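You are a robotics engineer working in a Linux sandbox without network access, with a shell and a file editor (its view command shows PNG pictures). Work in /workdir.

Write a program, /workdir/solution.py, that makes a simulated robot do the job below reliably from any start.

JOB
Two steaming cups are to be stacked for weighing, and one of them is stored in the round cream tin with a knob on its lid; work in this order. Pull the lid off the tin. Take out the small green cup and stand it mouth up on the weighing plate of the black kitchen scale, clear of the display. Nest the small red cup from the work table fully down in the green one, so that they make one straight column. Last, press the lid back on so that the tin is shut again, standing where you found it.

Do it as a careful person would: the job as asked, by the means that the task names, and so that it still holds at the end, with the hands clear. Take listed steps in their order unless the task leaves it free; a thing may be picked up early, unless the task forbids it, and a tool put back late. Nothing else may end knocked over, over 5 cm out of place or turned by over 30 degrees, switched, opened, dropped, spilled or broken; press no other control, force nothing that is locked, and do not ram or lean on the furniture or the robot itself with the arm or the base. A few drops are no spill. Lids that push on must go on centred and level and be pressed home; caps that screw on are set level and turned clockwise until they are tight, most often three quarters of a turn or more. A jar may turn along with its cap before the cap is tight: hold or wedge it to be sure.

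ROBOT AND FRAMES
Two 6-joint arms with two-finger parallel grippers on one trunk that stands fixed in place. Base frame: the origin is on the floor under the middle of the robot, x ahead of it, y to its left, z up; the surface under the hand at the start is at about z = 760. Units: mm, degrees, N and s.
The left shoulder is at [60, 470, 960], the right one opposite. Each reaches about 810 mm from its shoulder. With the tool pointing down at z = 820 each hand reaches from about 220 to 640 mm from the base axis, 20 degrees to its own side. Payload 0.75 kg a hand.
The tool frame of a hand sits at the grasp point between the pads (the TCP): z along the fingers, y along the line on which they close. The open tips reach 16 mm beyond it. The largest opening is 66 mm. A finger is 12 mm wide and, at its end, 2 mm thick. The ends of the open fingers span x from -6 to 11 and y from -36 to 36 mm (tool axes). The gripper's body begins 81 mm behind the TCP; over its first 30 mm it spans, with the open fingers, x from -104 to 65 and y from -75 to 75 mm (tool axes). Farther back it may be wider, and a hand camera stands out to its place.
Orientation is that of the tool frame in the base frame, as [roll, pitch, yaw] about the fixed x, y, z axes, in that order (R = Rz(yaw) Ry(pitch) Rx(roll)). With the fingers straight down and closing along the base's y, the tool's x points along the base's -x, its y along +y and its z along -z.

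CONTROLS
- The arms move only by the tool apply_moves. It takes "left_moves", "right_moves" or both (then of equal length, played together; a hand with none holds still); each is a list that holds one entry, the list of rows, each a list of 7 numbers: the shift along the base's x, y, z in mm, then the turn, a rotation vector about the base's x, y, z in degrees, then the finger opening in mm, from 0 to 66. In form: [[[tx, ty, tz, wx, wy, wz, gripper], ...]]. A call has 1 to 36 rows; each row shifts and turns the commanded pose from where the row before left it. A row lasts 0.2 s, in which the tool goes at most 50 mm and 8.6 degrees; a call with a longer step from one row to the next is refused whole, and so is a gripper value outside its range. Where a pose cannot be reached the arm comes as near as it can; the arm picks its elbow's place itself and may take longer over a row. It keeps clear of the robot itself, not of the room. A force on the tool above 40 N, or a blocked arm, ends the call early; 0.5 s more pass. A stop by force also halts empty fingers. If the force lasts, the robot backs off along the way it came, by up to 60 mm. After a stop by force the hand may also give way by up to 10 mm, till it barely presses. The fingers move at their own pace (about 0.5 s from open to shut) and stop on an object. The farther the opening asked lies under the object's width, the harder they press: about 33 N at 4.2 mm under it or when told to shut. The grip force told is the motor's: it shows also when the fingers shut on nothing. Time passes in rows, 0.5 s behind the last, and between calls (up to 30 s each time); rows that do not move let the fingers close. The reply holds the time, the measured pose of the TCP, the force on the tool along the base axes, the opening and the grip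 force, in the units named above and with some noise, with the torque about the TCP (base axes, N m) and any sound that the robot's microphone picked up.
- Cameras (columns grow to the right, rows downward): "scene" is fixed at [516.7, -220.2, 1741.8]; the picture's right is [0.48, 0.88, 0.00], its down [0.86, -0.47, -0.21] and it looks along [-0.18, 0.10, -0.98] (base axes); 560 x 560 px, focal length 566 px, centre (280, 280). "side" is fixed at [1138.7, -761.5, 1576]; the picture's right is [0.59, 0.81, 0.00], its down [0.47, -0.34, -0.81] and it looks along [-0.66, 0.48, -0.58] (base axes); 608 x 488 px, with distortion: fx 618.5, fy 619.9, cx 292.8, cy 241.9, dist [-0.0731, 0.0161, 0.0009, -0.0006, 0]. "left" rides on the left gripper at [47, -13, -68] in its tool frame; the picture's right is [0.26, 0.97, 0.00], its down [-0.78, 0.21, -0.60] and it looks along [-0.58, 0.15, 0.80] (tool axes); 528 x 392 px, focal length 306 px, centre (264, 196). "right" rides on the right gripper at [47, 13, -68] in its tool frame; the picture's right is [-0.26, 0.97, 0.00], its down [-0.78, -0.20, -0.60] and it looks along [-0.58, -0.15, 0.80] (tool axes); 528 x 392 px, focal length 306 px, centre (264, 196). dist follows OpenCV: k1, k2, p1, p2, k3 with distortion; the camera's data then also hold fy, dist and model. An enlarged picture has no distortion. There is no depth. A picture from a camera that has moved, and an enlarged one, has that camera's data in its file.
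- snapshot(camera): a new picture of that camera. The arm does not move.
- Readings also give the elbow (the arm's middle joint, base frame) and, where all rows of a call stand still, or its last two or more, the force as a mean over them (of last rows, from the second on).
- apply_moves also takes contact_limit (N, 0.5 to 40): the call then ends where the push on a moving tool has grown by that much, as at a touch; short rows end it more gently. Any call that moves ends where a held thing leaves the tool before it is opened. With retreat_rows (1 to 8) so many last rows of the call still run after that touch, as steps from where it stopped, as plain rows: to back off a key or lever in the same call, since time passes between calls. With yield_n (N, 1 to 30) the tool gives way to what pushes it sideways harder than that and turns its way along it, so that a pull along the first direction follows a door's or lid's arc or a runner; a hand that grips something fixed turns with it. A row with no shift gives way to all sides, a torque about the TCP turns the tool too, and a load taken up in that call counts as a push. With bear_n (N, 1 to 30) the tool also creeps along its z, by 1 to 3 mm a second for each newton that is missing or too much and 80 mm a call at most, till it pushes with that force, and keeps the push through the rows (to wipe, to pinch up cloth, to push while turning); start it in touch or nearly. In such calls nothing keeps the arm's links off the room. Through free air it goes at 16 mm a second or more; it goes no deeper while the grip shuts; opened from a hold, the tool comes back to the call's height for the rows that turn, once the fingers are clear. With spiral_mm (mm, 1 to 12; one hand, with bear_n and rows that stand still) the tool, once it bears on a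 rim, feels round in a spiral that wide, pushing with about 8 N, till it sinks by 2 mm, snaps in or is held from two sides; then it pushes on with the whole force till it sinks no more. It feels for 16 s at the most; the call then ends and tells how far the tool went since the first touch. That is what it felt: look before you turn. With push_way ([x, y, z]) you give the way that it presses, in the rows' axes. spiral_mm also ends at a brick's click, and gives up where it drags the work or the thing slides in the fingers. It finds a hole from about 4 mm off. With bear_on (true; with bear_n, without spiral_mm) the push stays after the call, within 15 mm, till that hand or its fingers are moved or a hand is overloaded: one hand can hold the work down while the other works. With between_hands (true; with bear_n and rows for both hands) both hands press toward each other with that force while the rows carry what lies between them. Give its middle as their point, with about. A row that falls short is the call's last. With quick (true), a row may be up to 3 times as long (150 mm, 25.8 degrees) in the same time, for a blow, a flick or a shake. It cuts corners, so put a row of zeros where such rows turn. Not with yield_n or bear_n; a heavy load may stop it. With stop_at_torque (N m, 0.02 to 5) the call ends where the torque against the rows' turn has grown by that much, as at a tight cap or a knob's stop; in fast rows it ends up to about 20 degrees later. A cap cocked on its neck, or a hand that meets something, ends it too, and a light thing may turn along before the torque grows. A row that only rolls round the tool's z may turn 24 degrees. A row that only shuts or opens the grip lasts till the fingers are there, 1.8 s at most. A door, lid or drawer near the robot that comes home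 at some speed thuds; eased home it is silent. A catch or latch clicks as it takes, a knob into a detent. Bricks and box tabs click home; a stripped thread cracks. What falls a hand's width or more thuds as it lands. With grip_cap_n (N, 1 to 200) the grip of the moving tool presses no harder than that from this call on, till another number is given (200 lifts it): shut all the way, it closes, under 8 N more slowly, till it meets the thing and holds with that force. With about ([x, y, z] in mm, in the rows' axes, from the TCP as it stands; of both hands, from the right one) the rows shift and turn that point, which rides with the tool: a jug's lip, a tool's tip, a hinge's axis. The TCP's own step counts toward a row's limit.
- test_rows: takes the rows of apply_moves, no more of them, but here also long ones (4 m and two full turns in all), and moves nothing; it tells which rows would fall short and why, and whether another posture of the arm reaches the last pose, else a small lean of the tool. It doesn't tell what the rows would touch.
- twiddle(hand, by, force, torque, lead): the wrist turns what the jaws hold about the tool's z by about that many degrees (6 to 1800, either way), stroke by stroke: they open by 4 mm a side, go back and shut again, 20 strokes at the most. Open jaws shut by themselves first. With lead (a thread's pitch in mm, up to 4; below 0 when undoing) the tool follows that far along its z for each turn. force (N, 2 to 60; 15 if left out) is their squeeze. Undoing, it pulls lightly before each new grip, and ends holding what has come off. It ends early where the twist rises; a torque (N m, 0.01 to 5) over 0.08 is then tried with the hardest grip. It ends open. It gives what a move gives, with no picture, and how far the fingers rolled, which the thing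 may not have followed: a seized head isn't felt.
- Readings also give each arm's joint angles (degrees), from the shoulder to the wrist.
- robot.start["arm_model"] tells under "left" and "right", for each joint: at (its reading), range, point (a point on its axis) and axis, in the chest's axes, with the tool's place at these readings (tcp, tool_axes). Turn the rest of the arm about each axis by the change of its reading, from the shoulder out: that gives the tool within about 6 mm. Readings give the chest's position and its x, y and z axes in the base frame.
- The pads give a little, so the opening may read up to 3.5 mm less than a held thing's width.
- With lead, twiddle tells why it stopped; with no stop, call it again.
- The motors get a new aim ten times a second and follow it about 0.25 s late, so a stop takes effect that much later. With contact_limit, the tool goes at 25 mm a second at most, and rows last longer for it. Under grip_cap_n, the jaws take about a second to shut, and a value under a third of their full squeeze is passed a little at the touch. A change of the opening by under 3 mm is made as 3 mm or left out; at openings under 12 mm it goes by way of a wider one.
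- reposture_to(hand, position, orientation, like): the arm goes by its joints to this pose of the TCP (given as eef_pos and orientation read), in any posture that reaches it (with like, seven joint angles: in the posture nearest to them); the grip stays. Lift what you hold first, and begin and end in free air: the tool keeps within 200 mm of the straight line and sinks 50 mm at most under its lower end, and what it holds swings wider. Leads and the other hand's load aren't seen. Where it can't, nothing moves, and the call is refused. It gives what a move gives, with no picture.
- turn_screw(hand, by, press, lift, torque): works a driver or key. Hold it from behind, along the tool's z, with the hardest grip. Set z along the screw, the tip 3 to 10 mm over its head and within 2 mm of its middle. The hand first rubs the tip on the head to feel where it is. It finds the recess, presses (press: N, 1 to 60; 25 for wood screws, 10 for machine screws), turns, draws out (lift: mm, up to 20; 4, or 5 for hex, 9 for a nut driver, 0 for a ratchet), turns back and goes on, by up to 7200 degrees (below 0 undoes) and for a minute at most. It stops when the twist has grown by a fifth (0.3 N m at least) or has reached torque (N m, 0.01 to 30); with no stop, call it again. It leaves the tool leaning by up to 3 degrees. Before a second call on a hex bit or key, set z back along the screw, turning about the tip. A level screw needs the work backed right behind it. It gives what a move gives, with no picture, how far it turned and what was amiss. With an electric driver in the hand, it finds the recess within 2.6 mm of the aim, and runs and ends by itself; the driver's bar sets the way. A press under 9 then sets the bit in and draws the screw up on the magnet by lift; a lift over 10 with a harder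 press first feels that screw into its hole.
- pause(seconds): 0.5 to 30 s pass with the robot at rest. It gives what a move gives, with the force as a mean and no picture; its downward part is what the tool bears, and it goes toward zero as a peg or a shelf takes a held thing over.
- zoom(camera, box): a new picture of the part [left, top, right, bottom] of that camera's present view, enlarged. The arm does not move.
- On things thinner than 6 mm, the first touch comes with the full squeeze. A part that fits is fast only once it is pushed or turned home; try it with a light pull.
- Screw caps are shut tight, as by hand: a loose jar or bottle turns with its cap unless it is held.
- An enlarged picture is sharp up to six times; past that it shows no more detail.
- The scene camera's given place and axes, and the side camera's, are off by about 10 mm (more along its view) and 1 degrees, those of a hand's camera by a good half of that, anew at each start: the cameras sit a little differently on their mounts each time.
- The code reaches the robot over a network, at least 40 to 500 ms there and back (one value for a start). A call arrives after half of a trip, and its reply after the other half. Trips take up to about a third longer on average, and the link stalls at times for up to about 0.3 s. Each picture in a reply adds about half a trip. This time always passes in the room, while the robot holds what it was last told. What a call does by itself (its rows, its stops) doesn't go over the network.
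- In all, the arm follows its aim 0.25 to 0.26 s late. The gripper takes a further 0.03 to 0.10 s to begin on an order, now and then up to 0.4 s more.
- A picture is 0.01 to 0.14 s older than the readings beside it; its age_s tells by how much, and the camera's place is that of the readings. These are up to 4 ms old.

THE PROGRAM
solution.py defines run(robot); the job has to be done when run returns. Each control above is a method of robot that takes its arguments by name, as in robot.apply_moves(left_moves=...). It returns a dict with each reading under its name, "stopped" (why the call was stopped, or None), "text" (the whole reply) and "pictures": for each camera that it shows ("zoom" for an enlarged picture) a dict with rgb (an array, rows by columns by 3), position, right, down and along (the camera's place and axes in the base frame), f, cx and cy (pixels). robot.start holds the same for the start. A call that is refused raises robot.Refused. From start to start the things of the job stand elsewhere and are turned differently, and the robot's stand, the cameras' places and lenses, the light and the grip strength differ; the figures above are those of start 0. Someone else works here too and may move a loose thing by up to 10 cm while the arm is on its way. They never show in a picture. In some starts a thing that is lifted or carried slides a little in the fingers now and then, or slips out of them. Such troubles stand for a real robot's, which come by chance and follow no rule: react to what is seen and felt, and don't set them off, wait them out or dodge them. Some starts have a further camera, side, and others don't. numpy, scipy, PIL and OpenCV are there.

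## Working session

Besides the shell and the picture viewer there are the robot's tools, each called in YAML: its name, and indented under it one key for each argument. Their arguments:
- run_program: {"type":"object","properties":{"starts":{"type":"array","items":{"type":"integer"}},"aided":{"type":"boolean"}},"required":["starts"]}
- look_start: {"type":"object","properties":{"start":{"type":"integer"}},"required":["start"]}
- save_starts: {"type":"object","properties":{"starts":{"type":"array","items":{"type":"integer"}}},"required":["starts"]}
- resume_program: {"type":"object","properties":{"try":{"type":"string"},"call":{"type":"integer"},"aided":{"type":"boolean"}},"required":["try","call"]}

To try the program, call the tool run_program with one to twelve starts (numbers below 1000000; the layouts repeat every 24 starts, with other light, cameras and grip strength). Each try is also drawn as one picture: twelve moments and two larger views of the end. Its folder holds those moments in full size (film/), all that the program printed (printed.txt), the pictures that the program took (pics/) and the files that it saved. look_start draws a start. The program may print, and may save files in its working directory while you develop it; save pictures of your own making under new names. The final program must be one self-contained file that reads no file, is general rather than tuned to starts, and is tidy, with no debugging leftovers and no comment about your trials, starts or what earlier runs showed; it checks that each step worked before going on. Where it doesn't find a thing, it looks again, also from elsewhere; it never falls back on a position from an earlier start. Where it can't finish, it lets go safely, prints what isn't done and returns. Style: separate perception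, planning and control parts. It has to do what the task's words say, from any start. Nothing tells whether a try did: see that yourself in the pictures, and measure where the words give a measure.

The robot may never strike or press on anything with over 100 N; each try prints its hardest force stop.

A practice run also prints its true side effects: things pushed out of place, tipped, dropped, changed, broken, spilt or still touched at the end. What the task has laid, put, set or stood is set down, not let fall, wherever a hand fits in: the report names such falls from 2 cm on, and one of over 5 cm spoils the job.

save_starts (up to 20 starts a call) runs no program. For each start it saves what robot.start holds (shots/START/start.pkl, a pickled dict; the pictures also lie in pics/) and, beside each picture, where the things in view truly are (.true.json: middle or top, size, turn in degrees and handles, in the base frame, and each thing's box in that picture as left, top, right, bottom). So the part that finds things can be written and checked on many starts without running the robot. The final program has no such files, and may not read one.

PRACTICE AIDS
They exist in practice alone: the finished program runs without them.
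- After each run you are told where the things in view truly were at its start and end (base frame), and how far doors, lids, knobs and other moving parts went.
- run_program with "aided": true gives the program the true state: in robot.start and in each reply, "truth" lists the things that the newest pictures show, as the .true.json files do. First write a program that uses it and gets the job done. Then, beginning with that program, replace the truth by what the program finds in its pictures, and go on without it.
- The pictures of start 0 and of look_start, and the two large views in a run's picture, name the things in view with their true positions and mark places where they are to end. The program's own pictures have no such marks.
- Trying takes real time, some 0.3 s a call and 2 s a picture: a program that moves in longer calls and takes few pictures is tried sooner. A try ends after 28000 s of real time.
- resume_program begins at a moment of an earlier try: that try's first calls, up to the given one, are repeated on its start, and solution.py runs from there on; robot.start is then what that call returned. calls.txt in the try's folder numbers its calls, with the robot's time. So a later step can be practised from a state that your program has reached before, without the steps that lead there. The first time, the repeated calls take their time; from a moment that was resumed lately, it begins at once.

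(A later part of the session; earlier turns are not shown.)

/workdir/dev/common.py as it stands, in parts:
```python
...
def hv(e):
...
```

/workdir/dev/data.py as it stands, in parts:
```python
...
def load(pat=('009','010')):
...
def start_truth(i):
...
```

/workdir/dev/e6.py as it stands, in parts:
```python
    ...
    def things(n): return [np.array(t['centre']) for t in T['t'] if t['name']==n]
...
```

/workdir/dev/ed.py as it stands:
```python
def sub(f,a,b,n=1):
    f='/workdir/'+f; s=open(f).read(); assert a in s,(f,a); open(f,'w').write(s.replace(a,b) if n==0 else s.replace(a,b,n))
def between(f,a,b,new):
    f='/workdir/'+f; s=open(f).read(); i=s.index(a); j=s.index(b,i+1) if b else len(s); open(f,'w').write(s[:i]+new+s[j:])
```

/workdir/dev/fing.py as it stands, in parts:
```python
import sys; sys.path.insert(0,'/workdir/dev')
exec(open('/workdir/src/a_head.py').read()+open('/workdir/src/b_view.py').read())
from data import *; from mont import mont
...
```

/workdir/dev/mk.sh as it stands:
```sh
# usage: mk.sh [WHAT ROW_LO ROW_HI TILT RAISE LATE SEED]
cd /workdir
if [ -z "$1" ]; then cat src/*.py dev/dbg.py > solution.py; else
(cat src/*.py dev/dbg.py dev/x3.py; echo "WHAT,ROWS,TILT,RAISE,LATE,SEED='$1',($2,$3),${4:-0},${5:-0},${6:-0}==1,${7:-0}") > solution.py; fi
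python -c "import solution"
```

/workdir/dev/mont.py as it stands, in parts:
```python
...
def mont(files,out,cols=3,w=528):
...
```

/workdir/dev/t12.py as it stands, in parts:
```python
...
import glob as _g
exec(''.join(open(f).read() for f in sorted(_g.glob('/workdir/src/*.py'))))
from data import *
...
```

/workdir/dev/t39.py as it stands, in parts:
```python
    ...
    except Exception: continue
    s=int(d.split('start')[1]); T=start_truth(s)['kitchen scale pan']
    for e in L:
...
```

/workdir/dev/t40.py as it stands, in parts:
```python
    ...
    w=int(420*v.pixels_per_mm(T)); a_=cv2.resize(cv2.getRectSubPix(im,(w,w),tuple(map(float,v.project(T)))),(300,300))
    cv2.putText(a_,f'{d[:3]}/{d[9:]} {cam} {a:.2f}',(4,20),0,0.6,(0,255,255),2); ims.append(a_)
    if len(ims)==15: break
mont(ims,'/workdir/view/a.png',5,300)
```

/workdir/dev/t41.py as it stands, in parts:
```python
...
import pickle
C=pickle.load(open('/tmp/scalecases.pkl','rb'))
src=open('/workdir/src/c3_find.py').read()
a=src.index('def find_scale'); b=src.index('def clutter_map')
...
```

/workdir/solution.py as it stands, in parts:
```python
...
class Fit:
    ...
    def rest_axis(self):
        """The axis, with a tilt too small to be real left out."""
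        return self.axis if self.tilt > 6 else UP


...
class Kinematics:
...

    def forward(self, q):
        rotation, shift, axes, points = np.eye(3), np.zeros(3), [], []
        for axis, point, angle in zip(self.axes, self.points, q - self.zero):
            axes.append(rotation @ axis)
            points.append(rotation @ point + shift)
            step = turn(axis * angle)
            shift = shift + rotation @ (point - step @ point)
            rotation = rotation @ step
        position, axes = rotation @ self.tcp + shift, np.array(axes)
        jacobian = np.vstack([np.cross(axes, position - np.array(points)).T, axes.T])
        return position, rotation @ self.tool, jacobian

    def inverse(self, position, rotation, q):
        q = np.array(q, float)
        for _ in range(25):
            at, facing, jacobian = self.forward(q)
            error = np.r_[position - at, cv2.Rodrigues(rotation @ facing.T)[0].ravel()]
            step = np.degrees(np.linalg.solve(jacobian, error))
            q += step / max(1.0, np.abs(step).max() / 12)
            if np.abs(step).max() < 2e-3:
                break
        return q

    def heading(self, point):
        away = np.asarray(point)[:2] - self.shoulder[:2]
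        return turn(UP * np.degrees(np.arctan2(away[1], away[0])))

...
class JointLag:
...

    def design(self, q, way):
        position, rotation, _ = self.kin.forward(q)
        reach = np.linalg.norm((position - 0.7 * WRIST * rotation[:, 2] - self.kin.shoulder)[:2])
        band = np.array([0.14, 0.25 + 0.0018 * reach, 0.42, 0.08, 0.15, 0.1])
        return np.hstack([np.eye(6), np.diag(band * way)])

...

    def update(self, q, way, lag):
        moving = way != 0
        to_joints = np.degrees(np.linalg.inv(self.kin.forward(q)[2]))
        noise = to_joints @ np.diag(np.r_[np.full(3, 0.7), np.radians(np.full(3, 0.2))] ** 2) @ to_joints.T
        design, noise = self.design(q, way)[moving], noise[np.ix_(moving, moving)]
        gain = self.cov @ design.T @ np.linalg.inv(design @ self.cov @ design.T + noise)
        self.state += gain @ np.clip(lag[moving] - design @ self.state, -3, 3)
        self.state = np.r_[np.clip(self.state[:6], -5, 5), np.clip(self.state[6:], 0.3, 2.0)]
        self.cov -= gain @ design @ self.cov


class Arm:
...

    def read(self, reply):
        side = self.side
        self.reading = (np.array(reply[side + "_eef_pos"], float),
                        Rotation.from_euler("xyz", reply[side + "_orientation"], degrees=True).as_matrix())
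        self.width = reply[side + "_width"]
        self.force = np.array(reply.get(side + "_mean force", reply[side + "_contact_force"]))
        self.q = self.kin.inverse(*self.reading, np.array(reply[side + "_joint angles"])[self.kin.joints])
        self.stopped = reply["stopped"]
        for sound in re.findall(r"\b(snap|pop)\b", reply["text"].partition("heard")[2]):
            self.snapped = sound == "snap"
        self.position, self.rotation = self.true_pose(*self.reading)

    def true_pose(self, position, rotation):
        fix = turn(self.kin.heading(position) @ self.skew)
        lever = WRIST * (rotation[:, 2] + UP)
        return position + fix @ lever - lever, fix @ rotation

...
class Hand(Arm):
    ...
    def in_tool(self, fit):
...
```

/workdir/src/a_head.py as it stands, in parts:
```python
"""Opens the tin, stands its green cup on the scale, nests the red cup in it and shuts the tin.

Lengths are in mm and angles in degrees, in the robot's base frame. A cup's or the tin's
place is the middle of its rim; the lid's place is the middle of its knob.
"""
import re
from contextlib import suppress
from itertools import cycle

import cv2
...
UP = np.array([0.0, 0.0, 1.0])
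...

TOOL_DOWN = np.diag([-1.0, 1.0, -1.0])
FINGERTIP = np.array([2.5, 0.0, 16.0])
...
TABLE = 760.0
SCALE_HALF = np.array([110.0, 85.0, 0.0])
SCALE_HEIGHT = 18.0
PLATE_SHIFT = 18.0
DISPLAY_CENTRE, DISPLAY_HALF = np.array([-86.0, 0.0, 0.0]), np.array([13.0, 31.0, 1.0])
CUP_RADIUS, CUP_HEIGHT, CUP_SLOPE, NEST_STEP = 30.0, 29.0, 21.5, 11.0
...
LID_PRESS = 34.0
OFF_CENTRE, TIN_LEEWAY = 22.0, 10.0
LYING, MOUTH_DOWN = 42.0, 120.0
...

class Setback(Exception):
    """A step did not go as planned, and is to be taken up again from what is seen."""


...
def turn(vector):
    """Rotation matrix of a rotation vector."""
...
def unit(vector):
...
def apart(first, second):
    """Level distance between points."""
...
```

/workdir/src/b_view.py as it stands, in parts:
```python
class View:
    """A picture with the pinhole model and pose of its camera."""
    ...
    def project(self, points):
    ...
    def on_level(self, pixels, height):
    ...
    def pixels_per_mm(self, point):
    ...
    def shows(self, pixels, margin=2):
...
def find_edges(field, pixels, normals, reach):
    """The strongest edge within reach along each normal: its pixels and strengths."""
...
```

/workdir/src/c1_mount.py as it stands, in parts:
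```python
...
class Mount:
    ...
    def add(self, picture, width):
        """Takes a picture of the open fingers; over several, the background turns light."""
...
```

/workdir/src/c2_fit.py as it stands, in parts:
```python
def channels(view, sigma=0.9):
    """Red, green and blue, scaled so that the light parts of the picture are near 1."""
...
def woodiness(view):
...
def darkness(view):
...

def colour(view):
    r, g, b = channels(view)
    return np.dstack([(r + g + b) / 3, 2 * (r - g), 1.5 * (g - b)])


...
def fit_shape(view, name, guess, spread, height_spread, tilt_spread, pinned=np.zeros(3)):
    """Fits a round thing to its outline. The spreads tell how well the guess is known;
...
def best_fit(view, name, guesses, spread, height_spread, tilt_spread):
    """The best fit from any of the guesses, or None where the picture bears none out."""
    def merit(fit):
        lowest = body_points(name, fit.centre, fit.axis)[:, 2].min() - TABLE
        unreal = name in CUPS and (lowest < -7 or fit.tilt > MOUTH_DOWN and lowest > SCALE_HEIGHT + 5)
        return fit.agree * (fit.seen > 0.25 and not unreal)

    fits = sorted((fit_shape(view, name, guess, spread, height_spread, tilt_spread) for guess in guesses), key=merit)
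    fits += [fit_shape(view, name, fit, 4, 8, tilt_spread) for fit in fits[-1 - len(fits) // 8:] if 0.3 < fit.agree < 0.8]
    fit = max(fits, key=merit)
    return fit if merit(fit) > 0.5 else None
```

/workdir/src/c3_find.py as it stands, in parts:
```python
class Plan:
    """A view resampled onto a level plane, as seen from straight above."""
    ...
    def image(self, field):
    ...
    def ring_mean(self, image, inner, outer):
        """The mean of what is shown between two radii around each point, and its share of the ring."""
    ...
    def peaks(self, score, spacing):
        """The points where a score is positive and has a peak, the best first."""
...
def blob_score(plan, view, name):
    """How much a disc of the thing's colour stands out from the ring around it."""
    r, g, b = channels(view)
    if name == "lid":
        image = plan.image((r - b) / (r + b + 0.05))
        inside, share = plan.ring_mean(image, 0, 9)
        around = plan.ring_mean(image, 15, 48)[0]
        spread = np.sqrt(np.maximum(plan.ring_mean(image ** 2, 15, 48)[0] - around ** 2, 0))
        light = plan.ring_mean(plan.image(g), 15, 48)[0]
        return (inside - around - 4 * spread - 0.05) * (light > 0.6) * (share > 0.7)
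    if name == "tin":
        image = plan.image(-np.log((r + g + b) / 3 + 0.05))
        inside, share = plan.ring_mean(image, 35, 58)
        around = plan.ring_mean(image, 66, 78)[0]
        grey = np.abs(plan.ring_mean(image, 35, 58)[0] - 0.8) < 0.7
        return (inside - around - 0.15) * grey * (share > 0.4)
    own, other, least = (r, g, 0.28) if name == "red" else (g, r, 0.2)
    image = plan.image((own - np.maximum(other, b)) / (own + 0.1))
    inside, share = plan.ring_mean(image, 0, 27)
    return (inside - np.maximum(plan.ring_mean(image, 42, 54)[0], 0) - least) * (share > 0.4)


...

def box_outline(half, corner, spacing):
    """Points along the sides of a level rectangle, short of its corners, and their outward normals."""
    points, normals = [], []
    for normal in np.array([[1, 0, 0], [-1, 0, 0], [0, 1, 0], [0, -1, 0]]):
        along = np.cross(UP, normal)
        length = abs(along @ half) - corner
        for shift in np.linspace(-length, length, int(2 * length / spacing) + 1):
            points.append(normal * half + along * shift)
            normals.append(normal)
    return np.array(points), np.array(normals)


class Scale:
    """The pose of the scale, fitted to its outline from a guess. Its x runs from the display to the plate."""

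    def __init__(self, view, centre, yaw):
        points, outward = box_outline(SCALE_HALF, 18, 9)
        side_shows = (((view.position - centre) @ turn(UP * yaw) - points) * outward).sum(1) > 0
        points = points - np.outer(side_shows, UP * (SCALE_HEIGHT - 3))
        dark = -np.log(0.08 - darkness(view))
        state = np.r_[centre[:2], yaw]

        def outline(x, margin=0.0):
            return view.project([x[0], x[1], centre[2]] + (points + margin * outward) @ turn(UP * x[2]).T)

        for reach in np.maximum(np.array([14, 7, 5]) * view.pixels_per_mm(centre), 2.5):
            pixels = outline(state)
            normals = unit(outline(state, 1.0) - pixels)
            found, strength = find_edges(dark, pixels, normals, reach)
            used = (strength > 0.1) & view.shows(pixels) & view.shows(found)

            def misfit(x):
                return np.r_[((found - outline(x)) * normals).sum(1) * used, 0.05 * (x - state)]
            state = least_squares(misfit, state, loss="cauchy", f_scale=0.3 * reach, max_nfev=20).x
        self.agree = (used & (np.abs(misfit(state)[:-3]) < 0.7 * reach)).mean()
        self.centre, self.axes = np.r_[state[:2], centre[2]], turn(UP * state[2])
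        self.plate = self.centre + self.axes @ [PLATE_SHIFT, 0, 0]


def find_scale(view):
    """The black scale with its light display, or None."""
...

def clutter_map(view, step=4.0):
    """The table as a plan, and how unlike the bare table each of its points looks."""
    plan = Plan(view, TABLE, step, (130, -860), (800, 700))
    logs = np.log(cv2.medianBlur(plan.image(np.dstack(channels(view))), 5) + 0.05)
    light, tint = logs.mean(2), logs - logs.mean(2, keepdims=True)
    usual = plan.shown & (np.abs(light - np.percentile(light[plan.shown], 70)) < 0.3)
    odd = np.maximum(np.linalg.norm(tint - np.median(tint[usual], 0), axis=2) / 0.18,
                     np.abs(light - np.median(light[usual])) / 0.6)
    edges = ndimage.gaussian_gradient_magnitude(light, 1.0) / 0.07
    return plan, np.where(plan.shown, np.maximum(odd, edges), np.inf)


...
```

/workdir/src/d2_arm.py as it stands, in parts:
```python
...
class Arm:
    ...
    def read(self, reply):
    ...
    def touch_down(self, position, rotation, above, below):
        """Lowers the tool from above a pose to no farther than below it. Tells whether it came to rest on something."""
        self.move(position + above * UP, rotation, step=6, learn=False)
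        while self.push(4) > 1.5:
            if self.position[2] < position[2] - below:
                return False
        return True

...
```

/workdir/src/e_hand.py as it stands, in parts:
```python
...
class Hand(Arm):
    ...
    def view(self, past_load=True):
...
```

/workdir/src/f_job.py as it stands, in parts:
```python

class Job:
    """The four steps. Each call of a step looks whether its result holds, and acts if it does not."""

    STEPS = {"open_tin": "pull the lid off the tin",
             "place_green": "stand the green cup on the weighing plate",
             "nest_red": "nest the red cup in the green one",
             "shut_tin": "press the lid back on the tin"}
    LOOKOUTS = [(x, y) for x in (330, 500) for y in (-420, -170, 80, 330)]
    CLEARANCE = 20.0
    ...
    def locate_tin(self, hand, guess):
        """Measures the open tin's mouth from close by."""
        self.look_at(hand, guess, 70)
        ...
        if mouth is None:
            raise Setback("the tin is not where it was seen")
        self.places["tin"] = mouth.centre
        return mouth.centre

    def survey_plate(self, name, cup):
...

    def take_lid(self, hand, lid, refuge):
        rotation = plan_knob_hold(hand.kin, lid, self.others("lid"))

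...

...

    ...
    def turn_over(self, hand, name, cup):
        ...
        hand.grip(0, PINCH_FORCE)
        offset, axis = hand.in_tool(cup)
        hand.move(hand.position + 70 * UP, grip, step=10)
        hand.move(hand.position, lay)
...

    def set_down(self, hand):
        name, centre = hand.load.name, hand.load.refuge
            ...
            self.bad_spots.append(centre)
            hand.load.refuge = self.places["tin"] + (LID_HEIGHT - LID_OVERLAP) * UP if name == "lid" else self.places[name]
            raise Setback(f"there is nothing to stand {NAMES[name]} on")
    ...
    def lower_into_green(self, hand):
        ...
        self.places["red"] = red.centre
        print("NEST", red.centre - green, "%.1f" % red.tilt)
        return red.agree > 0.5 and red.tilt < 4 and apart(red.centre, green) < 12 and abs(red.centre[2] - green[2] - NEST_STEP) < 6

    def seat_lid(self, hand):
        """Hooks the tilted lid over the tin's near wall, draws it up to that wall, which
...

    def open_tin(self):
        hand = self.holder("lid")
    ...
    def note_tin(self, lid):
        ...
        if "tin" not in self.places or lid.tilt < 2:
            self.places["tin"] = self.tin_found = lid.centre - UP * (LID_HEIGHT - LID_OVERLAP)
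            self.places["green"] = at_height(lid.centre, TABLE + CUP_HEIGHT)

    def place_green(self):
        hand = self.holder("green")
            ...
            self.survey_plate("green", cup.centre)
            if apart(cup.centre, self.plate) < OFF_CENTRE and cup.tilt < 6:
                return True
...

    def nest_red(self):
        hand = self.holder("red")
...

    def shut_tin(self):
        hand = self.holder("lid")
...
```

```bash
cd /workdir/dev; cat > new_scale.py <<'E'
def box_outline(centre, half, corner, spacing):
    """Points along the sides of a level rectangle, short of its corners, and their outward normals."""
    points, normals = [], []
    for normal in np.array([[1, 0, 0], [-1, 0, 0], [0, 1, 0], [0, -1, 0]]):
        along = np.cross(UP, normal)
        length = abs(along @ half) - corner
        for shift in np.linspace(-length, length, int(2 * length / spacing) + 1):
            points.append(centre + normal * half + along * shift)
            normals.append(normal)
    return np.array(points), np.array(normals)


class Scale:
    """The pose of the scale, fitted from a guess to the outlines of its dark body and its light display.
    Its x runs from the display to the plate."""

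    def __init__(self, view, centre, yaw):
        body, outward = box_outline(0.0, SCALE_HALF, 18, 9)
        side_shows = (((view.position - centre) @ turn(UP * yaw) - body) * outward).sum(1) > 0
        body -= np.outer(side_shows, UP * (SCALE_HEIGHT - 3))
        display, from_display = box_outline(DISPLAY_CENTRE, DISPLAY_HALF, 3, 5)
        points, to_light = np.vstack([body, display]), np.vstack([outward, -from_display])
        dark = -np.log(0.08 - darkness(view))
        state = np.r_[centre[:2], yaw, 0]

        def pixels_of(x, points):
            return view.project([x[0], x[1], centre[2]] + (1 + x[3] / 100) * points @ turn(UP * x[2]).T)

        for reach in np.maximum(np.array([20, 10, 6, 5]) * view.pixels_per_mm(centre), 2.5):
            pixels = pixels_of(state, points)
            normals = unit(pixels_of(state, points + to_light) - pixels)
            found, strength = find_edges(dark, pixels, normals, reach)
            used = (strength > 0.1) & view.shows(pixels) & view.shows(found)

            def misfit(x):
                return np.r_[((found - pixels_of(x, points)) * normals).sum(1) * used, 0.05 * (x - state), 0.5 * x[3]]
            state = least_squares(misfit, state, loss="cauchy", f_scale=0.3 * reach, max_nfev=20).x
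        good = used & (np.abs(misfit(state)[:len(points)]) < 0.7 * reach)
        self.parts = good[:len(body)].mean(), good[len(body):].mean(), state[2], state[3]
        self.agree = min(good[:len(body)].mean(), good[len(body):].mean())
        self.plate = view.on_level(pixels_of(state, np.array([PLATE_SHIFT, 0, 0])), centre[2])
        self.pix = pixels_of(state, points)


def find_scale(view, least=0.4):
    """The black scale, found by its display, which is lighter than what lies on each side of it; or None."""
    plan = Plan(view, TABLE + SCALE_HEIGHT, 3.0)
    light = plan.image(np.log(0.08 - darkness(view)))
    grid = np.dstack([*np.mgrid[-18:19, -18:19] * plan.step, np.zeros((37, 37))])

    def mean_over(yaw, centre, half):
        box = np.float32(np.all(np.abs(grid @ turn(UP * yaw) - [*centre, 0]) <= [*half, 1], -1))
        return cv2.filter2D(light, -1, box / box.sum())

    yaws = np.arange(0, 180, 10)
    scores = np.array([mean_over(yaw, (0, 0), (10, 28)) - np.max(
        [mean_over(yaw, (side * 19, 0), (3.5, 28)) for side in (-1, 1)]
        + [mean_over(yaw, (0, side * 39), (10, 4)) for side in (-1, 1)], 0) for yaw in yaws])
    scales = []
    for place in plan.peaks((scores.max(0) - 0.15) * plan.shown, 40)[:4]:
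        at = np.all(plan.points == place, -1)
        yaw = yaws[scores[:, at].argmax()]
        scales += [Scale(view, place - turn(UP * way) @ DISPLAY_CENTRE, way) for way in (yaw, yaw + 180)]
    return max((scale for scale in scales if scale.agree > least), key=lambda scale: scale.agree, default=None)
E
cat > t42.py <<'E'
from common import *
import pickle,sys,time
exec(open('new_scale.py').read())
C=pickle.load(open('/tmp/scalecases.pkl','rb'))
R=[];t0=time.time(); seen=set()
for d,s,n,cam,tag,pic,T in C:
    if cam in('scene','side'):
        if (s,cam) in seen and n%3: continue
        seen.add((s,cam))
    v=View(pic) if cam in('scene','side') else hv(pic)
    sc=find_scale(v,0.0)
    R.append((0 if sc is None else sc.agree,d,n,cam,None if sc is None else int(apart(sc.plate,T)),v,sc,T))
R.sort(key=lambda r:r[0])
print(len(R),(time.time()-t0)/len(R),'none',sum(r[0]<0.4 for r in R),'far',[(round(float(r[0]),2),)+r[1:5] for r in R if r[4] and r[4]>35])
for r in R[:26]: print(r[1:5],r[6] and np.round(r[6].parts,2).tolist())
P=np.array([r[6].parts for r in R if r[0]>0.4]); print(np.percentile(P[:,0],[5,50]).round(2).tolist(),np.percentile(P[:,1],[5,50]).round(2).tolist(),np.percentile(P[:,3],[5,50,95]))
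ims=[];got=set()
for a,d,n,cam,err,v,sc,T in R:
    if (d,cam) in got: continue
    got.add((d,cam))
    im=v.rgb[:,:,::-1].copy()
    if sc:
        for q in sc.pix: cv2.circle(im,tuple(np.rint(q).astype(int)),0,(0,255,255),-1)
    w=int(380*v.pixels_per_mm(T)); a_=cv2.resize(cv2.getRectSubPix(im,(w,w),tuple(map(float,v.project(T)))),(300,300))
    cv2.putText(a_,f'{d[:3]}/{d[9:]} {cam} {a:.2f}',(4,20),0,0.6,(0,255,255),2); ims.append(a_)
    if len(ims)==15: break
mont(ims,'/workdir/view/a.png',5,300)
E
python t42.py
```

```text
176 0.7532662193883549 none 20 far [(0.11, '041_start62', 63, 'right', 136), (0.12, '034_start52', 131, 'side', 340), (0.12, '041_start62', 101, 'right', 109), (0.15, '041_start60', 106, 'right', 233), (0.17, '021_start0', 35, 'side', 369), (0.17, '041_start60', 141, 'right', 39), (0.17, '041_start60', 145, 'right', 70), (0.19, '041_start62', 97, 'right', 42), (0.21, '029_start30', 87, 'side', 514), (0.22, '038_start221', 14, 'side', 114), (0.22, '041_start60', 87, 'right', 36), (0.26, '023_start11', 128, 'side', 630), (0.29, '030_start33', 50, 'side', 646), (0.36, '041_start60', 4, 'right', 57), (0.9, '024_start15', 3, 'scene', 46)]
('041_start62', 63, 'right', 136) [0.11, 0.44, 123.05, -4.03]
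('034_start52', 131, 'side', 340) [0.12, 0.21, 284.2, -5.07]
('041_start62', 101, 'right', 109) [0.12, 0.38, 269.0, -20.49]
('041_start60', 106, 'right', 233) [0.15, 0.18, 262.55, 0.02]
('021_start0', 35, 'side', 369) [0.17, 0.38, 317.66, 4.44]
('041_start60', 141, 'right', 39) [0.17, 0.53, 85.57, -0.86]
('041_start60', 145, 'right', 70) [0.17, 0.29, 84.25, -1.95]
('041_start62', 97, 'right', 42) [0.19, 0.26, 315.96, -1.5]
('029_start30', 87, 'side', 514) [0.21, 0.38, 145.73, -4.74]
('038_start221', 14, 'side', 114) [0.22, 0.29, 348.48, -4.39]
('041_start60', 87, 'right', 36) [0.22, 0.56, 85.53, -0.77]
('023_start11', 128, 'side', 630) [0.26, 0.85, 91.32, -37.86]
('030_start33', 50, 'side', 646) [0.29, 0.56, 114.48, 1.38]
('041_start61', 128, 'right', 7) [0.29, 0.5, 359.51, 4.16]
('041_start63', 94, 'left', 11) [0.32, 0.76, -3.31, 0.8]
('041_start60', 49, 'right', 33) [0.74, 0.32, 177.1, 2.25]
('041_start62', 10, 'right', 17) [0.78, 0.32, 176.69, -1.89]
('021_start13', 37, 'side', 24) [0.33, 0.82, -2.76, 1.1]
('041_start60', 4, 'right', 57) [0.36, 0.76, 354.76, -0.05]
('041_start62', 4, 'right', 33) [0.39, 0.71, -3.05, -2.95]
('028_start27', 123, 'side', 9) [0.4, 0.59, 0.44, 6.04]
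('041_start60', 153, 'left', 14) [0.44, 0.41, 4.56, -6.9]
('030_start32', 48, 'side', 12) [0.42, 0.82, -0.63, -2.64]
('021_start22', 46, 'side', 15) [0.46, 0.76, -0.69, -0.38]
('023_start6', 94, 'side', 8) [0.46, 0.94, -0.5, -0.43]
('041_start61', 97, 'left', 15) [0.49, 0.82, -1.6, -3.57]
[0.51, 0.76] [0.76, 0.94] [-3.6 -0.9  1. ]
```

View /workdir/view/a.png

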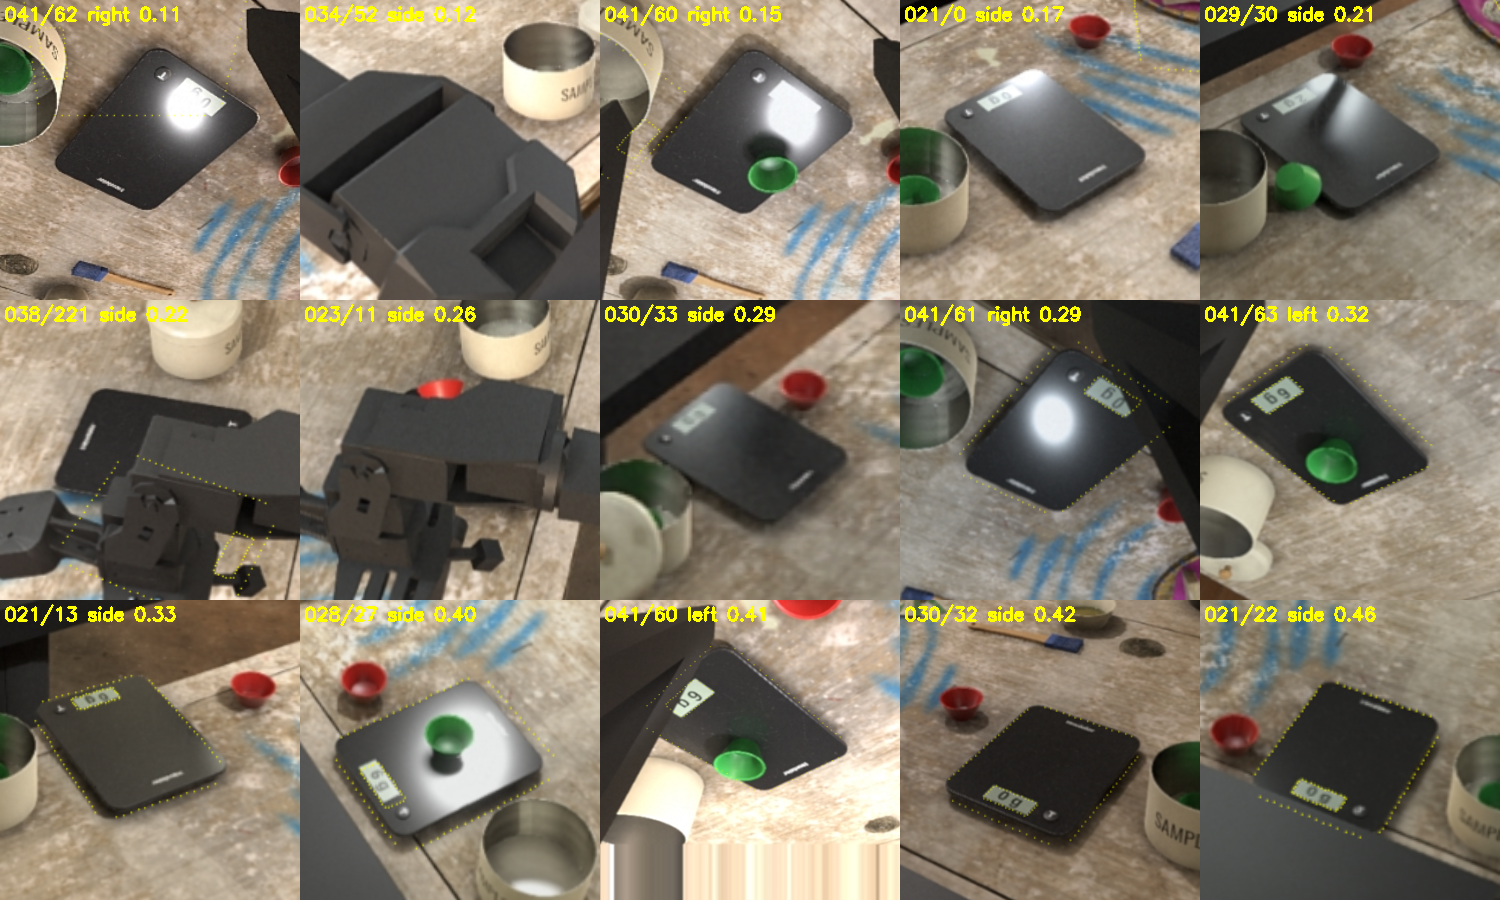

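```bash
cd /workdir/dev; cat > t43.py <<'E'
from common import *
import pickle,sys,time
C=pickle.load(open('/tmp/scalecases.pkl','rb'))
src=open('new_scale.py').read(); exec(src)
V=[];seen=set()
for d,s,n,cam,tag,pic,T in C:
    if cam in('scene','side'):
        if (s,cam) in seen: continue
        seen.add((s,cam))
    v=View(pic) if cam in('scene','side') else hv(pic)
    sc=find_scale(v,0.3)
    if sc and abs((sc.parts[2]+180)%360-180)<10: V.append((cam,v,sc.plate-[18,0,0],sc.parts[2]))
for drop in (15,10,6,2):
    exec(src.replace('(SCALE_HEIGHT - 3)',str(drop)))
    out={}
    for cam,v,c,y in V: out.setdefault(cam if cam in('scene','side') else 'hand',[]).append(Scale(v,c,y).parts)
    print(drop,{k:(len(p),np.percentile(np.array(p)[:,0],[5,50]).round(2).tolist(),np.median(np.array(p)[:,1]).round(2).item(),np.median(np.array(p)[:,3]).round(1).item()) for k,p in out.items()})
import re
E=[]
for f in glob.glob('/workdir/runs/0[23]*/dbg.txt'):
    m=re.search(r'plate \[\s*(\S+)\s+(\S+)',open(f).read()); s=int(f.split('start')[1].split('/')[0])
    if m: E.append((int(apart(np.r_[float(m.group(1)),float(m.group(2)),0],start_truth(s)['kitchen scale pan'])),f.split('/')[-2]))
print(sorted(E)[-14:],np.median([e[0] for e in E]))
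E
python t43.py
```

```text
15 {'scene': (64, [0.62, 0.78], 0.97, -0.7), 'side': (13, [0.36, 0.53], 0.88, -1.1), 'hand': (20, [0.35, 0.54], 0.75, -2.9)}
10 {'scene': (64, [0.64, 0.79], 0.97, -0.6), 'side': (13, [0.4, 0.6], 0.91, -1.2), 'hand': (20, [0.48, 0.52], 0.79, -2.8)}
6 {'scene': (64, [0.63, 0.81], 0.97, -0.6), 'side': (13, [0.4, 0.61], 0.91, -0.8), 'hand': (20, [0.47, 0.54], 0.81, -2.7)}
2 {'scene': (64, [0.61, 0.79], 0.97, -0.5), 'side': (13, [0.38, 0.64], 0.91, -0.9), 'hand': (20, [0.37, 0.54], 0.82, -2.5)}
[(8, '024_start6'), (8, '026_start6'), (8, '034_start52'), (8, '038_start209'), (9, '022_start5'), (9, '023_start7'), (9, '031_start33'), (9, '038_start51'), (11, '038_start221'), (12, '033_start45'), (13, '038_start57'), (14, '032_start43'), (16, '029_start29'), (16, '034_start53')] 5.0
```

```bash
cd /workdir; grep -c UNMOUNTED runs/02[2-9]*/dbg.txt runs/0[34]*/dbg.txt | grep -v ":0"; cat > /tmp/e3.py <<'E'
import sys; sys.path.insert(0,'/workdir/dev')
from ed import *
between('src/c3_find.py','def box_outline','def clutter_map','''def box_outline(half, corner, spacing):
    """Points along the sides of a level rectangle, short of its corners, and their outward normals."""
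    points, normals = [], []
    for normal in np.array([[1, 0, 0], [-1, 0, 0], [0, 1, 0], [0, -1, 0]]):
        along = np.cross(UP, normal)
        length = abs(along @ half) - corner
        for shift in np.linspace(-length, length, int(2 * length / spacing) + 1):
            points.append(normal * half + along * shift)
            normals.append(normal)
    return np.array(points), np.array(normals)


class Scale:
    """The scale's weighing plate, from a fit to the outlines of the dark body and the light display.
    The scale's own x runs from the display to the plate."""

    def __init__(self, view, centre, yaw):
        body, off_body = box_outline(SCALE_HALF, 18, 9)
        side_shows = (((view.position - centre) @ turn(UP * yaw) - body) * off_body).sum(1) > 0
        display, off_display = box_outline(DISPLAY_HALF, 3, 5)
        points = np.vstack([body - np.outer(side_shows, UP * SCALE_HEIGHT / 2), DISPLAY_CENTRE + display])
        to_light = np.vstack([off_body, -off_display])
        dark = -log_brightness(view)

        def pixels_of(pose, points):
            x, y, heading, percent = pose
            return view.project([x, y, centre[2]] + (1 + percent / 100) * points @ turn(UP * heading).T)

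        state = np.r_[centre[:2], yaw, 0]
        for reach in np.maximum(np.array([20, 10, 6, 5]) * view.pixels_per_mm(centre), 2.5):
            pixels = pixels_of(state, points)
            normals = unit(pixels_of(state, points + to_light) - pixels)
            found, strength = find_edges(dark, pixels, normals, reach)
            used = (strength > 0.1) & view.shows(pixels) & view.shows(found)

            def misfit(x):
                return np.r_[((found - pixels_of(x, points)) * normals).sum(1) * used, 0.05 * (x - state), 0.5 * x[3]]

            state = least_squares(misfit, state, loss="cauchy", f_scale=0.3 * reach, max_nfev=20).x
        good = used & (np.abs(misfit(state)[:len(points)]) < 0.7 * reach)
        self.agree = min(good[:len(body)].mean(), good[len(body):].mean())
        self.plate = view.on_level(pixels_of(state, PLATE_CENTRE), centre[2])


def find_displays(view):
    """Places and yaws of strips that are lighter than what lies on each of their four sides."""
    plan = Plan(view, TABLE + SCALE_HEIGHT, 3.0)
    light = plan.image(log_brightness(view))
    grid = np.dstack([*np.mgrid[-18:19, -18:19] * plan.step, np.zeros((37, 37))])
    length, width = DISPLAY_HALF[:2]

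    def mean_over(yaw, x, y, half_x, half_y):
        box = np.float32(np.all(np.abs(grid @ turn(UP * yaw) - [x, y, 0]) <= [half_x, half_y, 1], -1))
        return cv2.filter2D(light, -1, box / box.sum())

    def contrast(yaw):
        sides = [mean_over(yaw, sign * (length + 6), 0, 3.5, width - 3) for sign in (-1, 1)]
        ends = [mean_over(yaw, 0, sign * (width + 8), length - 3, 4) for sign in (-1, 1)]
        return mean_over(yaw, 0, 0, length - 3, width - 3) - np.max(sides + ends, 0)

    yaws = np.arange(0, 180, 10)
    scores = np.array([contrast(yaw) for yaw in yaws])
    places = plan.peaks((scores.max(0) - 0.15) * plan.shown, 40)[:4]
    return [(place, yaws[scores[:, apart(plan.points, place) == 0].argmax()]) for place in places]


def find_scale(view):
    """The black scale, or None."""
    scales = [Scale(view, place - turn(UP * way) @ DISPLAY_CENTRE, way)
              for place, yaw in find_displays(view) for way in (yaw, yaw + 180)]
    return max((scale for scale in scales if scale.agree > 0.4), key=lambda scale: scale.agree, default=None)


''')
sub('src/c2_fit.py','''def colour(view):''','''def log_brightness(view):
    return np.log(0.08 + channels(view).mean(0))


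def colour(view):''')
sub('src/a_head.py','PLATE_SHIFT = 18.0\n','PLATE_CENTRE = np.array([18.0, 0.0, 0.0])\n')
E
python /tmp/e3.py; cd dev; cat > t44.py <<'E'
from common import *
import pickle,os
C=pickle.load(open('/tmp/scalecases.pkl','rb'))
seen=set();R={}
for d,s,n,cam,tag,pic,T in C:
    if cam in('scene','side'):
        if (s,cam) in seen: continue
        seen.add((s,cam))
    v=View(pic) if cam in('scene','side') else hv(pic)
    sc=find_scale(v); R.setdefault(cam if cam in('scene','side') else 'hand',[]).append(-1 if sc is None else int(apart(sc.plate,T)))
for i in sorted(int(x) for x in os.listdir('/workdir/shots')):
    S=pickle.load(open(f'/workdir/shots/{i}/start.pkl','rb')); T=start_truth(i)['kitchen scale pan']
    for cam in('scene','side'):
        sc=find_scale(View(S['pictures'][cam])); R.setdefault('start '+cam,[]).append(-1 if sc is None else int(apart(sc.plate,T)))
for k,r in R.items(): print(k,len(r),'none',r.count(-1),sorted(r)[-6:])
E
python t44.py
```

```text
scene 64 none 0 [25, 26, 27, 30, 31, 46]
side 19 none 8 [9, 9, 10, 15, 17, 23]
hand 30 none 11 [20, 21, 21, 26, 33, 58]
start scene 84 none 8 [28, 30, 32, 32, 33, 35]
start side 84 none 11 [20, 20, 21, 24, 33, 47]
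```

```bash
cd /workdir; cat > /tmp/e4.py <<'E'
import sys; sys.path.insert(0,'/workdir/dev')
from ed import *
between('src/a_head.py','"""Opens the tin','import re','''"""Opens the tin, stands its green cup on the scale, nests the red cup in it and shuts the tin.

Perception fits the things' outlines to pictures, planning chooses grips and postures, control
moves the arms, and the job ties these together in four steps, each checked before the next.

Lengths are in mm and angles in degrees, in the robot's base frame. A cup's or the tin's
place is the middle of its rim; the lid's place is the middle of its knob.
"""
''')
between('src/a_head.py','TOOL_DOWN =','class Setback','''# The robot. Reaches are spans from the shoulder: to the wrist, and (level) to a cup.
TOOL_DOWN = np.diag([-1.0, 1.0, -1.0])
FINGERTIP = np.array([2.5, 0.0, 16.0])
OPEN = 66.0
WRIST, LINK = 200.0, 303.0
EASY_REACH, FULL_REACH = 575.0, 586.0
STANDING_REACH, TAKING_REACH = 655.0, 680.0

# The shapes of the things.
TABLE = 760.0
SCALE_HALF, SCALE_HEIGHT = np.array([110.0, 85.0, 0.0]), 18.0
PLATE_CENTRE = np.array([18.0, 0.0, 0.0])
DISPLAY_CENTRE, DISPLAY_HALF = np.array([-86.0, 0.0, 0.0]), np.array([13.0, 31.0, 0.0])
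CUP_RADIUS, CUP_HEIGHT, CUP_SLOPE, NEST_STEP = 30.0, 29.0, 21.5, 11.0
TIN_RADIUS, TIN_HEIGHT = 63.5, 80.0
LID_RADIUS, LID_HEIGHT, LID_OVERLAP = 66.0, 39.0, 14.0
LID_RISE = LID_HEIGHT - LID_OVERLAP

CUPS = ("red", "green")
NAMES = {"red": "the red cup", "green": "the green cup", "lid": "the lid", "tin": "the tin"}
RADII = {"red": CUP_RADIUS, "green": CUP_RADIUS, "lid": LID_RADIUS, "tin": TIN_RADIUS}
SIZES = {"red": CUP_HEIGHT, "green": CUP_HEIGHT, "lid": LID_HEIGHT}

# The heights at which each thing is looked for, the usual one first: the lid may be on the tin,
# on the table, or leaning between the two.
HEIGHTS = {"red": [TABLE + CUP_HEIGHT], "green": [TABLE + CUP_HEIGHT], "tin": [TABLE + TIN_HEIGHT],
           "lid": [TABLE + TIN_HEIGHT + LID_RISE, TABLE + LID_HEIGHT, TABLE + TIN_HEIGHT - 8]}

# How the things are handled: forces in N, and what counts as held, in place or fallen.
PINCH_FORCE, LID_PRESS = 20.0, 34.0
PINCH_DEPTH = {"green": 13.0, "red": 9.0}
LEAST_WIDTH = {"red": 0.9, "green": 0.9, "lid": 6.0}
PLATE_LEEWAY, TIN_LEEWAY = 22.0, 10.0
UPRIGHT, LYING, MOUTH_DOWN = 6.0, 42.0, 120.0


''')
for f in ('f_job','d1_plan','c2_fit'):
    p=f'/workdir/src/{f}.py'; s=open(p).read()
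    s=s.replace('OFF_CENTRE','PLATE_LEEWAY').replace('(LID_HEIGHT - LID_OVERLAP) * UP','LID_RISE * UP').replace('UP * (LID_HEIGHT - LID_OVERLAP)','LID_RISE * UP')
    s=s.replace('tilt < 6','tilt < UPRIGHT').replace('tilt > 6','tilt > UPRIGHT')
    open(p,'w').write(s)
sub('src/f_job.py','''        self.places["tin"] = mouth.centre
        return mouth.centre
''','''        self.places["tin"] = mouth.centre
''')
sub('src/f_job.py','''            hand.load.refuge = self.places["tin"] + LID_RISE * UP if name == "lid" else self.places[name]
''','''            hand.load.refuge = self.places["tin"] + LID_RISE * UP if name == "lid" else self.places[name]
''')
between('src/f_job.py','        print("NEST"','    def seat_lid','''        sunk = abs(red.centre[2] - green[2] - NEST_STEP) < 6
        return red.agree > 0.5 and sunk and red.tilt < 4 and apart(red.centre, green) < 12

''')
sub('src/f_job.py','''            shut = self.places["tin"] + LID_RISE * UP
            print("SHUT", lid.centre - shut, "%.1f" % lid.tilt)
            if hand.snapped and abs(lid.centre[2] - shut[2]) < 3.5 and lid.tilt < 2.5:
''','''            if hand.snapped and abs(lid.centre[2] - self.places["tin"][2] - LID_RISE) < 3.5 and lid.tilt < 2.5:
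''')
sub('src/d2_arm.py','''        """Lowers the tool from above a pose to no farther than below it. Tells whether it came to rest on something."""''',
'''        """Lowers the tool from above a pose to no farther than below it. Tells whether it came to rest."""''')
sub('src/f_job.py','class Job:','# ------------------------------------------------------------------- the job\n\nclass Job:')
E
python /tmp/e4.py; cat > dev/build.py <<'E'
import glob,re
s='\n\n\n'.join(open(f).read().strip('\n') for f in sorted(glob.glob('/workdir/src/*.py')))+'\n'
s=re.sub(r'(\n# -{20,} [a-z ]+)\n+',r'\1\n\n',s)
open('/workdir/solution.py','w').write(s)
E
python dev/build.py; python -m pyflakes solution.py 2>&1 | head; python -m pycodestyle --max-line-length=120 solution.py 2>&1 | head; awk 'length>120{print FILENAME": "FNR": "length}' solution.py; wc solution.py; python - <<'E'
import ast,re,collections
s=open('/workdir/solution.py').read(); t=ast.parse(s)
names=[n.name for n in ast.walk(t) if isinstance(n,(ast.FunctionDef,ast.ClassDef))]+[n.id for n in ast.walk(t) if isinstance(n,ast.Name) and isinstance(n.ctx,ast.Store)]+[n.attr for n in ast.walk(t) if isinstance(n,ast.Attribute) and isinstance(n.ctx,ast.Store)]
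print([n for n in set(names) if len(re.findall(r'\b'+n+r'\b',s))<2])
for f in ast.walk(t):
    if isinstance(f,ast.FunctionDef):
        used={n.id for n in ast.walk(f) if isinstance(n,ast.Name) and isinstance(n.ctx,ast.Load)}
        un=[a.arg for a in f.args.args if a.arg not in used and a.arg!='self']+[n.id for n in ast.walk(f) if isinstance(n,ast.Name) and isinstance(n.ctx,ast.Store) and n.id not in used and n.id!='_']
        if un: print(f.name,un)
print([f.name for f in ast.walk(t) if isinstance(f,ast.FunctionDef) and not ast.get_docstring(f) and len(f.body)>3 and f.name!='__init__'])
E
```

```text
python3.13: No module named pyflakes
python3.13: No module named pycodestyle
solution.py: 413: 122
 1521  8562 72112 solution.py
['run']
redness ['b']
woodiness ['g']
turn_over ['axis']
['forward', 'design', 'update', 'read', 'take_lid', 'set_down', 'open_tin', 'place_green', 'shut_tin', 'outline', 'cost']
```

```bash
cd /workdir; cat > /tmp/e5.py <<'E'
import sys; sys.path.insert(0,'/workdir/dev')
from ed import *
def doc(f,head,text):
    ind=' '*(len(head)-len(head.lstrip())+4)
    sub('src/'+f+'.py',head+'\n',head+'\n'+ind+'"""'+text+'"""\n')
sub('src/c2_fit.py','''    r, g, b = channels(view)
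    return r - g
''','''    r, g, _ = channels(view)
    return r - g
''')
sub('src/c2_fit.py','''    r, g, b = channels(view)
    return (r - b) / (r + b + 0.05)
''','''    r, _, b = channels(view)
    return (r - b) / (r + b + 0.05)
''')
sub('src/c2_fit.py','''    fits += [fit_shape(view, name, fit, 4, 8, tilt_spread) for fit in fits[-1 - len(fits) // 8:] if 0.3 < fit.agree < 0.8]
''','''    leaders = fits[-1 - len(fits) // 8:]
    fits += [fit_shape(view, name, fit, 4, 8, tilt_spread) for fit in leaders if 0.3 < fit.agree < 0.8]
''')
sub('src/c3_find.py','''    if name == "lid":
        image = plan.image((r - b) / (r + b + 0.05))
''','''    if name == "lid":
        image = plan.image(woodiness(view))
''')
sub('src/c3_find.py','''        grey = np.abs(plan.ring_mean(image, 35, 58)[0] - 0.8) < 0.7
''','''        grey = np.abs(inside - 0.8) < 0.7
''')
sub('src/f_job.py','''        offset, axis = hand.in_tool(cup)
''','''        offset = hand.in_tool(cup)[0]
''')
sub('src/f_job.py','''            if hand.snapped and abs(lid.centre[2] - self.places["tin"][2] - LID_RISE) < 3.5 and lid.tilt < 2.5:
''','''            home = abs(lid.centre[2] - self.places["tin"][2] - LID_RISE) < 3.5 and lid.tilt < 2.5
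            if home and any(each.snapped for each in self.hands):
''')
doc('d1_plan','    def forward(self, q):',"The tool's position and rotation at the joint angles, and the Jacobian there.")
doc('d1_plan','    def inverse(self, position, rotation, q):',"The joint angles for a tool pose, in the posture nearest to q.")
doc('d1_plan','    def heading(self, point):',"The level frame whose x points from the shoulder to the point.")
doc('d2_arm','    def design(self, q, way):',"The matrix that gives the joints' lag from the filter's state.")
doc('d2_arm','    def update(self, q, way, lag):',"Takes in the lag that a move has left in the joints that moved.")
doc('d2_arm','    def read(self, reply):',"Takes in the readings and the sounds of a reply.")
doc('d2_arm','    def true_pose(self, position, rotation):',"A pose as read, corrected for the skew; read_pose is the inverse.")
doc('f_job','    def take_lid(self, hand, lid, refuge):',"Grips the lid by its knob and lifts it.")
doc('f_job','    def set_down(self, hand):',"Stands the load on its place, and lets go only once it is felt to rest there.")
doc('f_job','    def open_tin(self):',"Done when the lid is seen to lie on the table.")
doc('f_job','    def place_green(self):',"Done when the green cup is seen upright near the middle of the plate.")
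doc('f_job','    def nest_red(self):',"Done when the red cup is seen level and fully down in the green one.")
doc('f_job','    def shut_tin(self):',"Done when the lid was heard to snap in and is seen level and fully down on the tin.")
E
python /tmp/e5.py; python dev/build.py; awk 'length>120{print FILENAME": "FNR": "length}' solution.py; python -c "import solution"; cp solution.py dev/final_v1.py; sh dev/mk.sh
```

```text
(no output)
```

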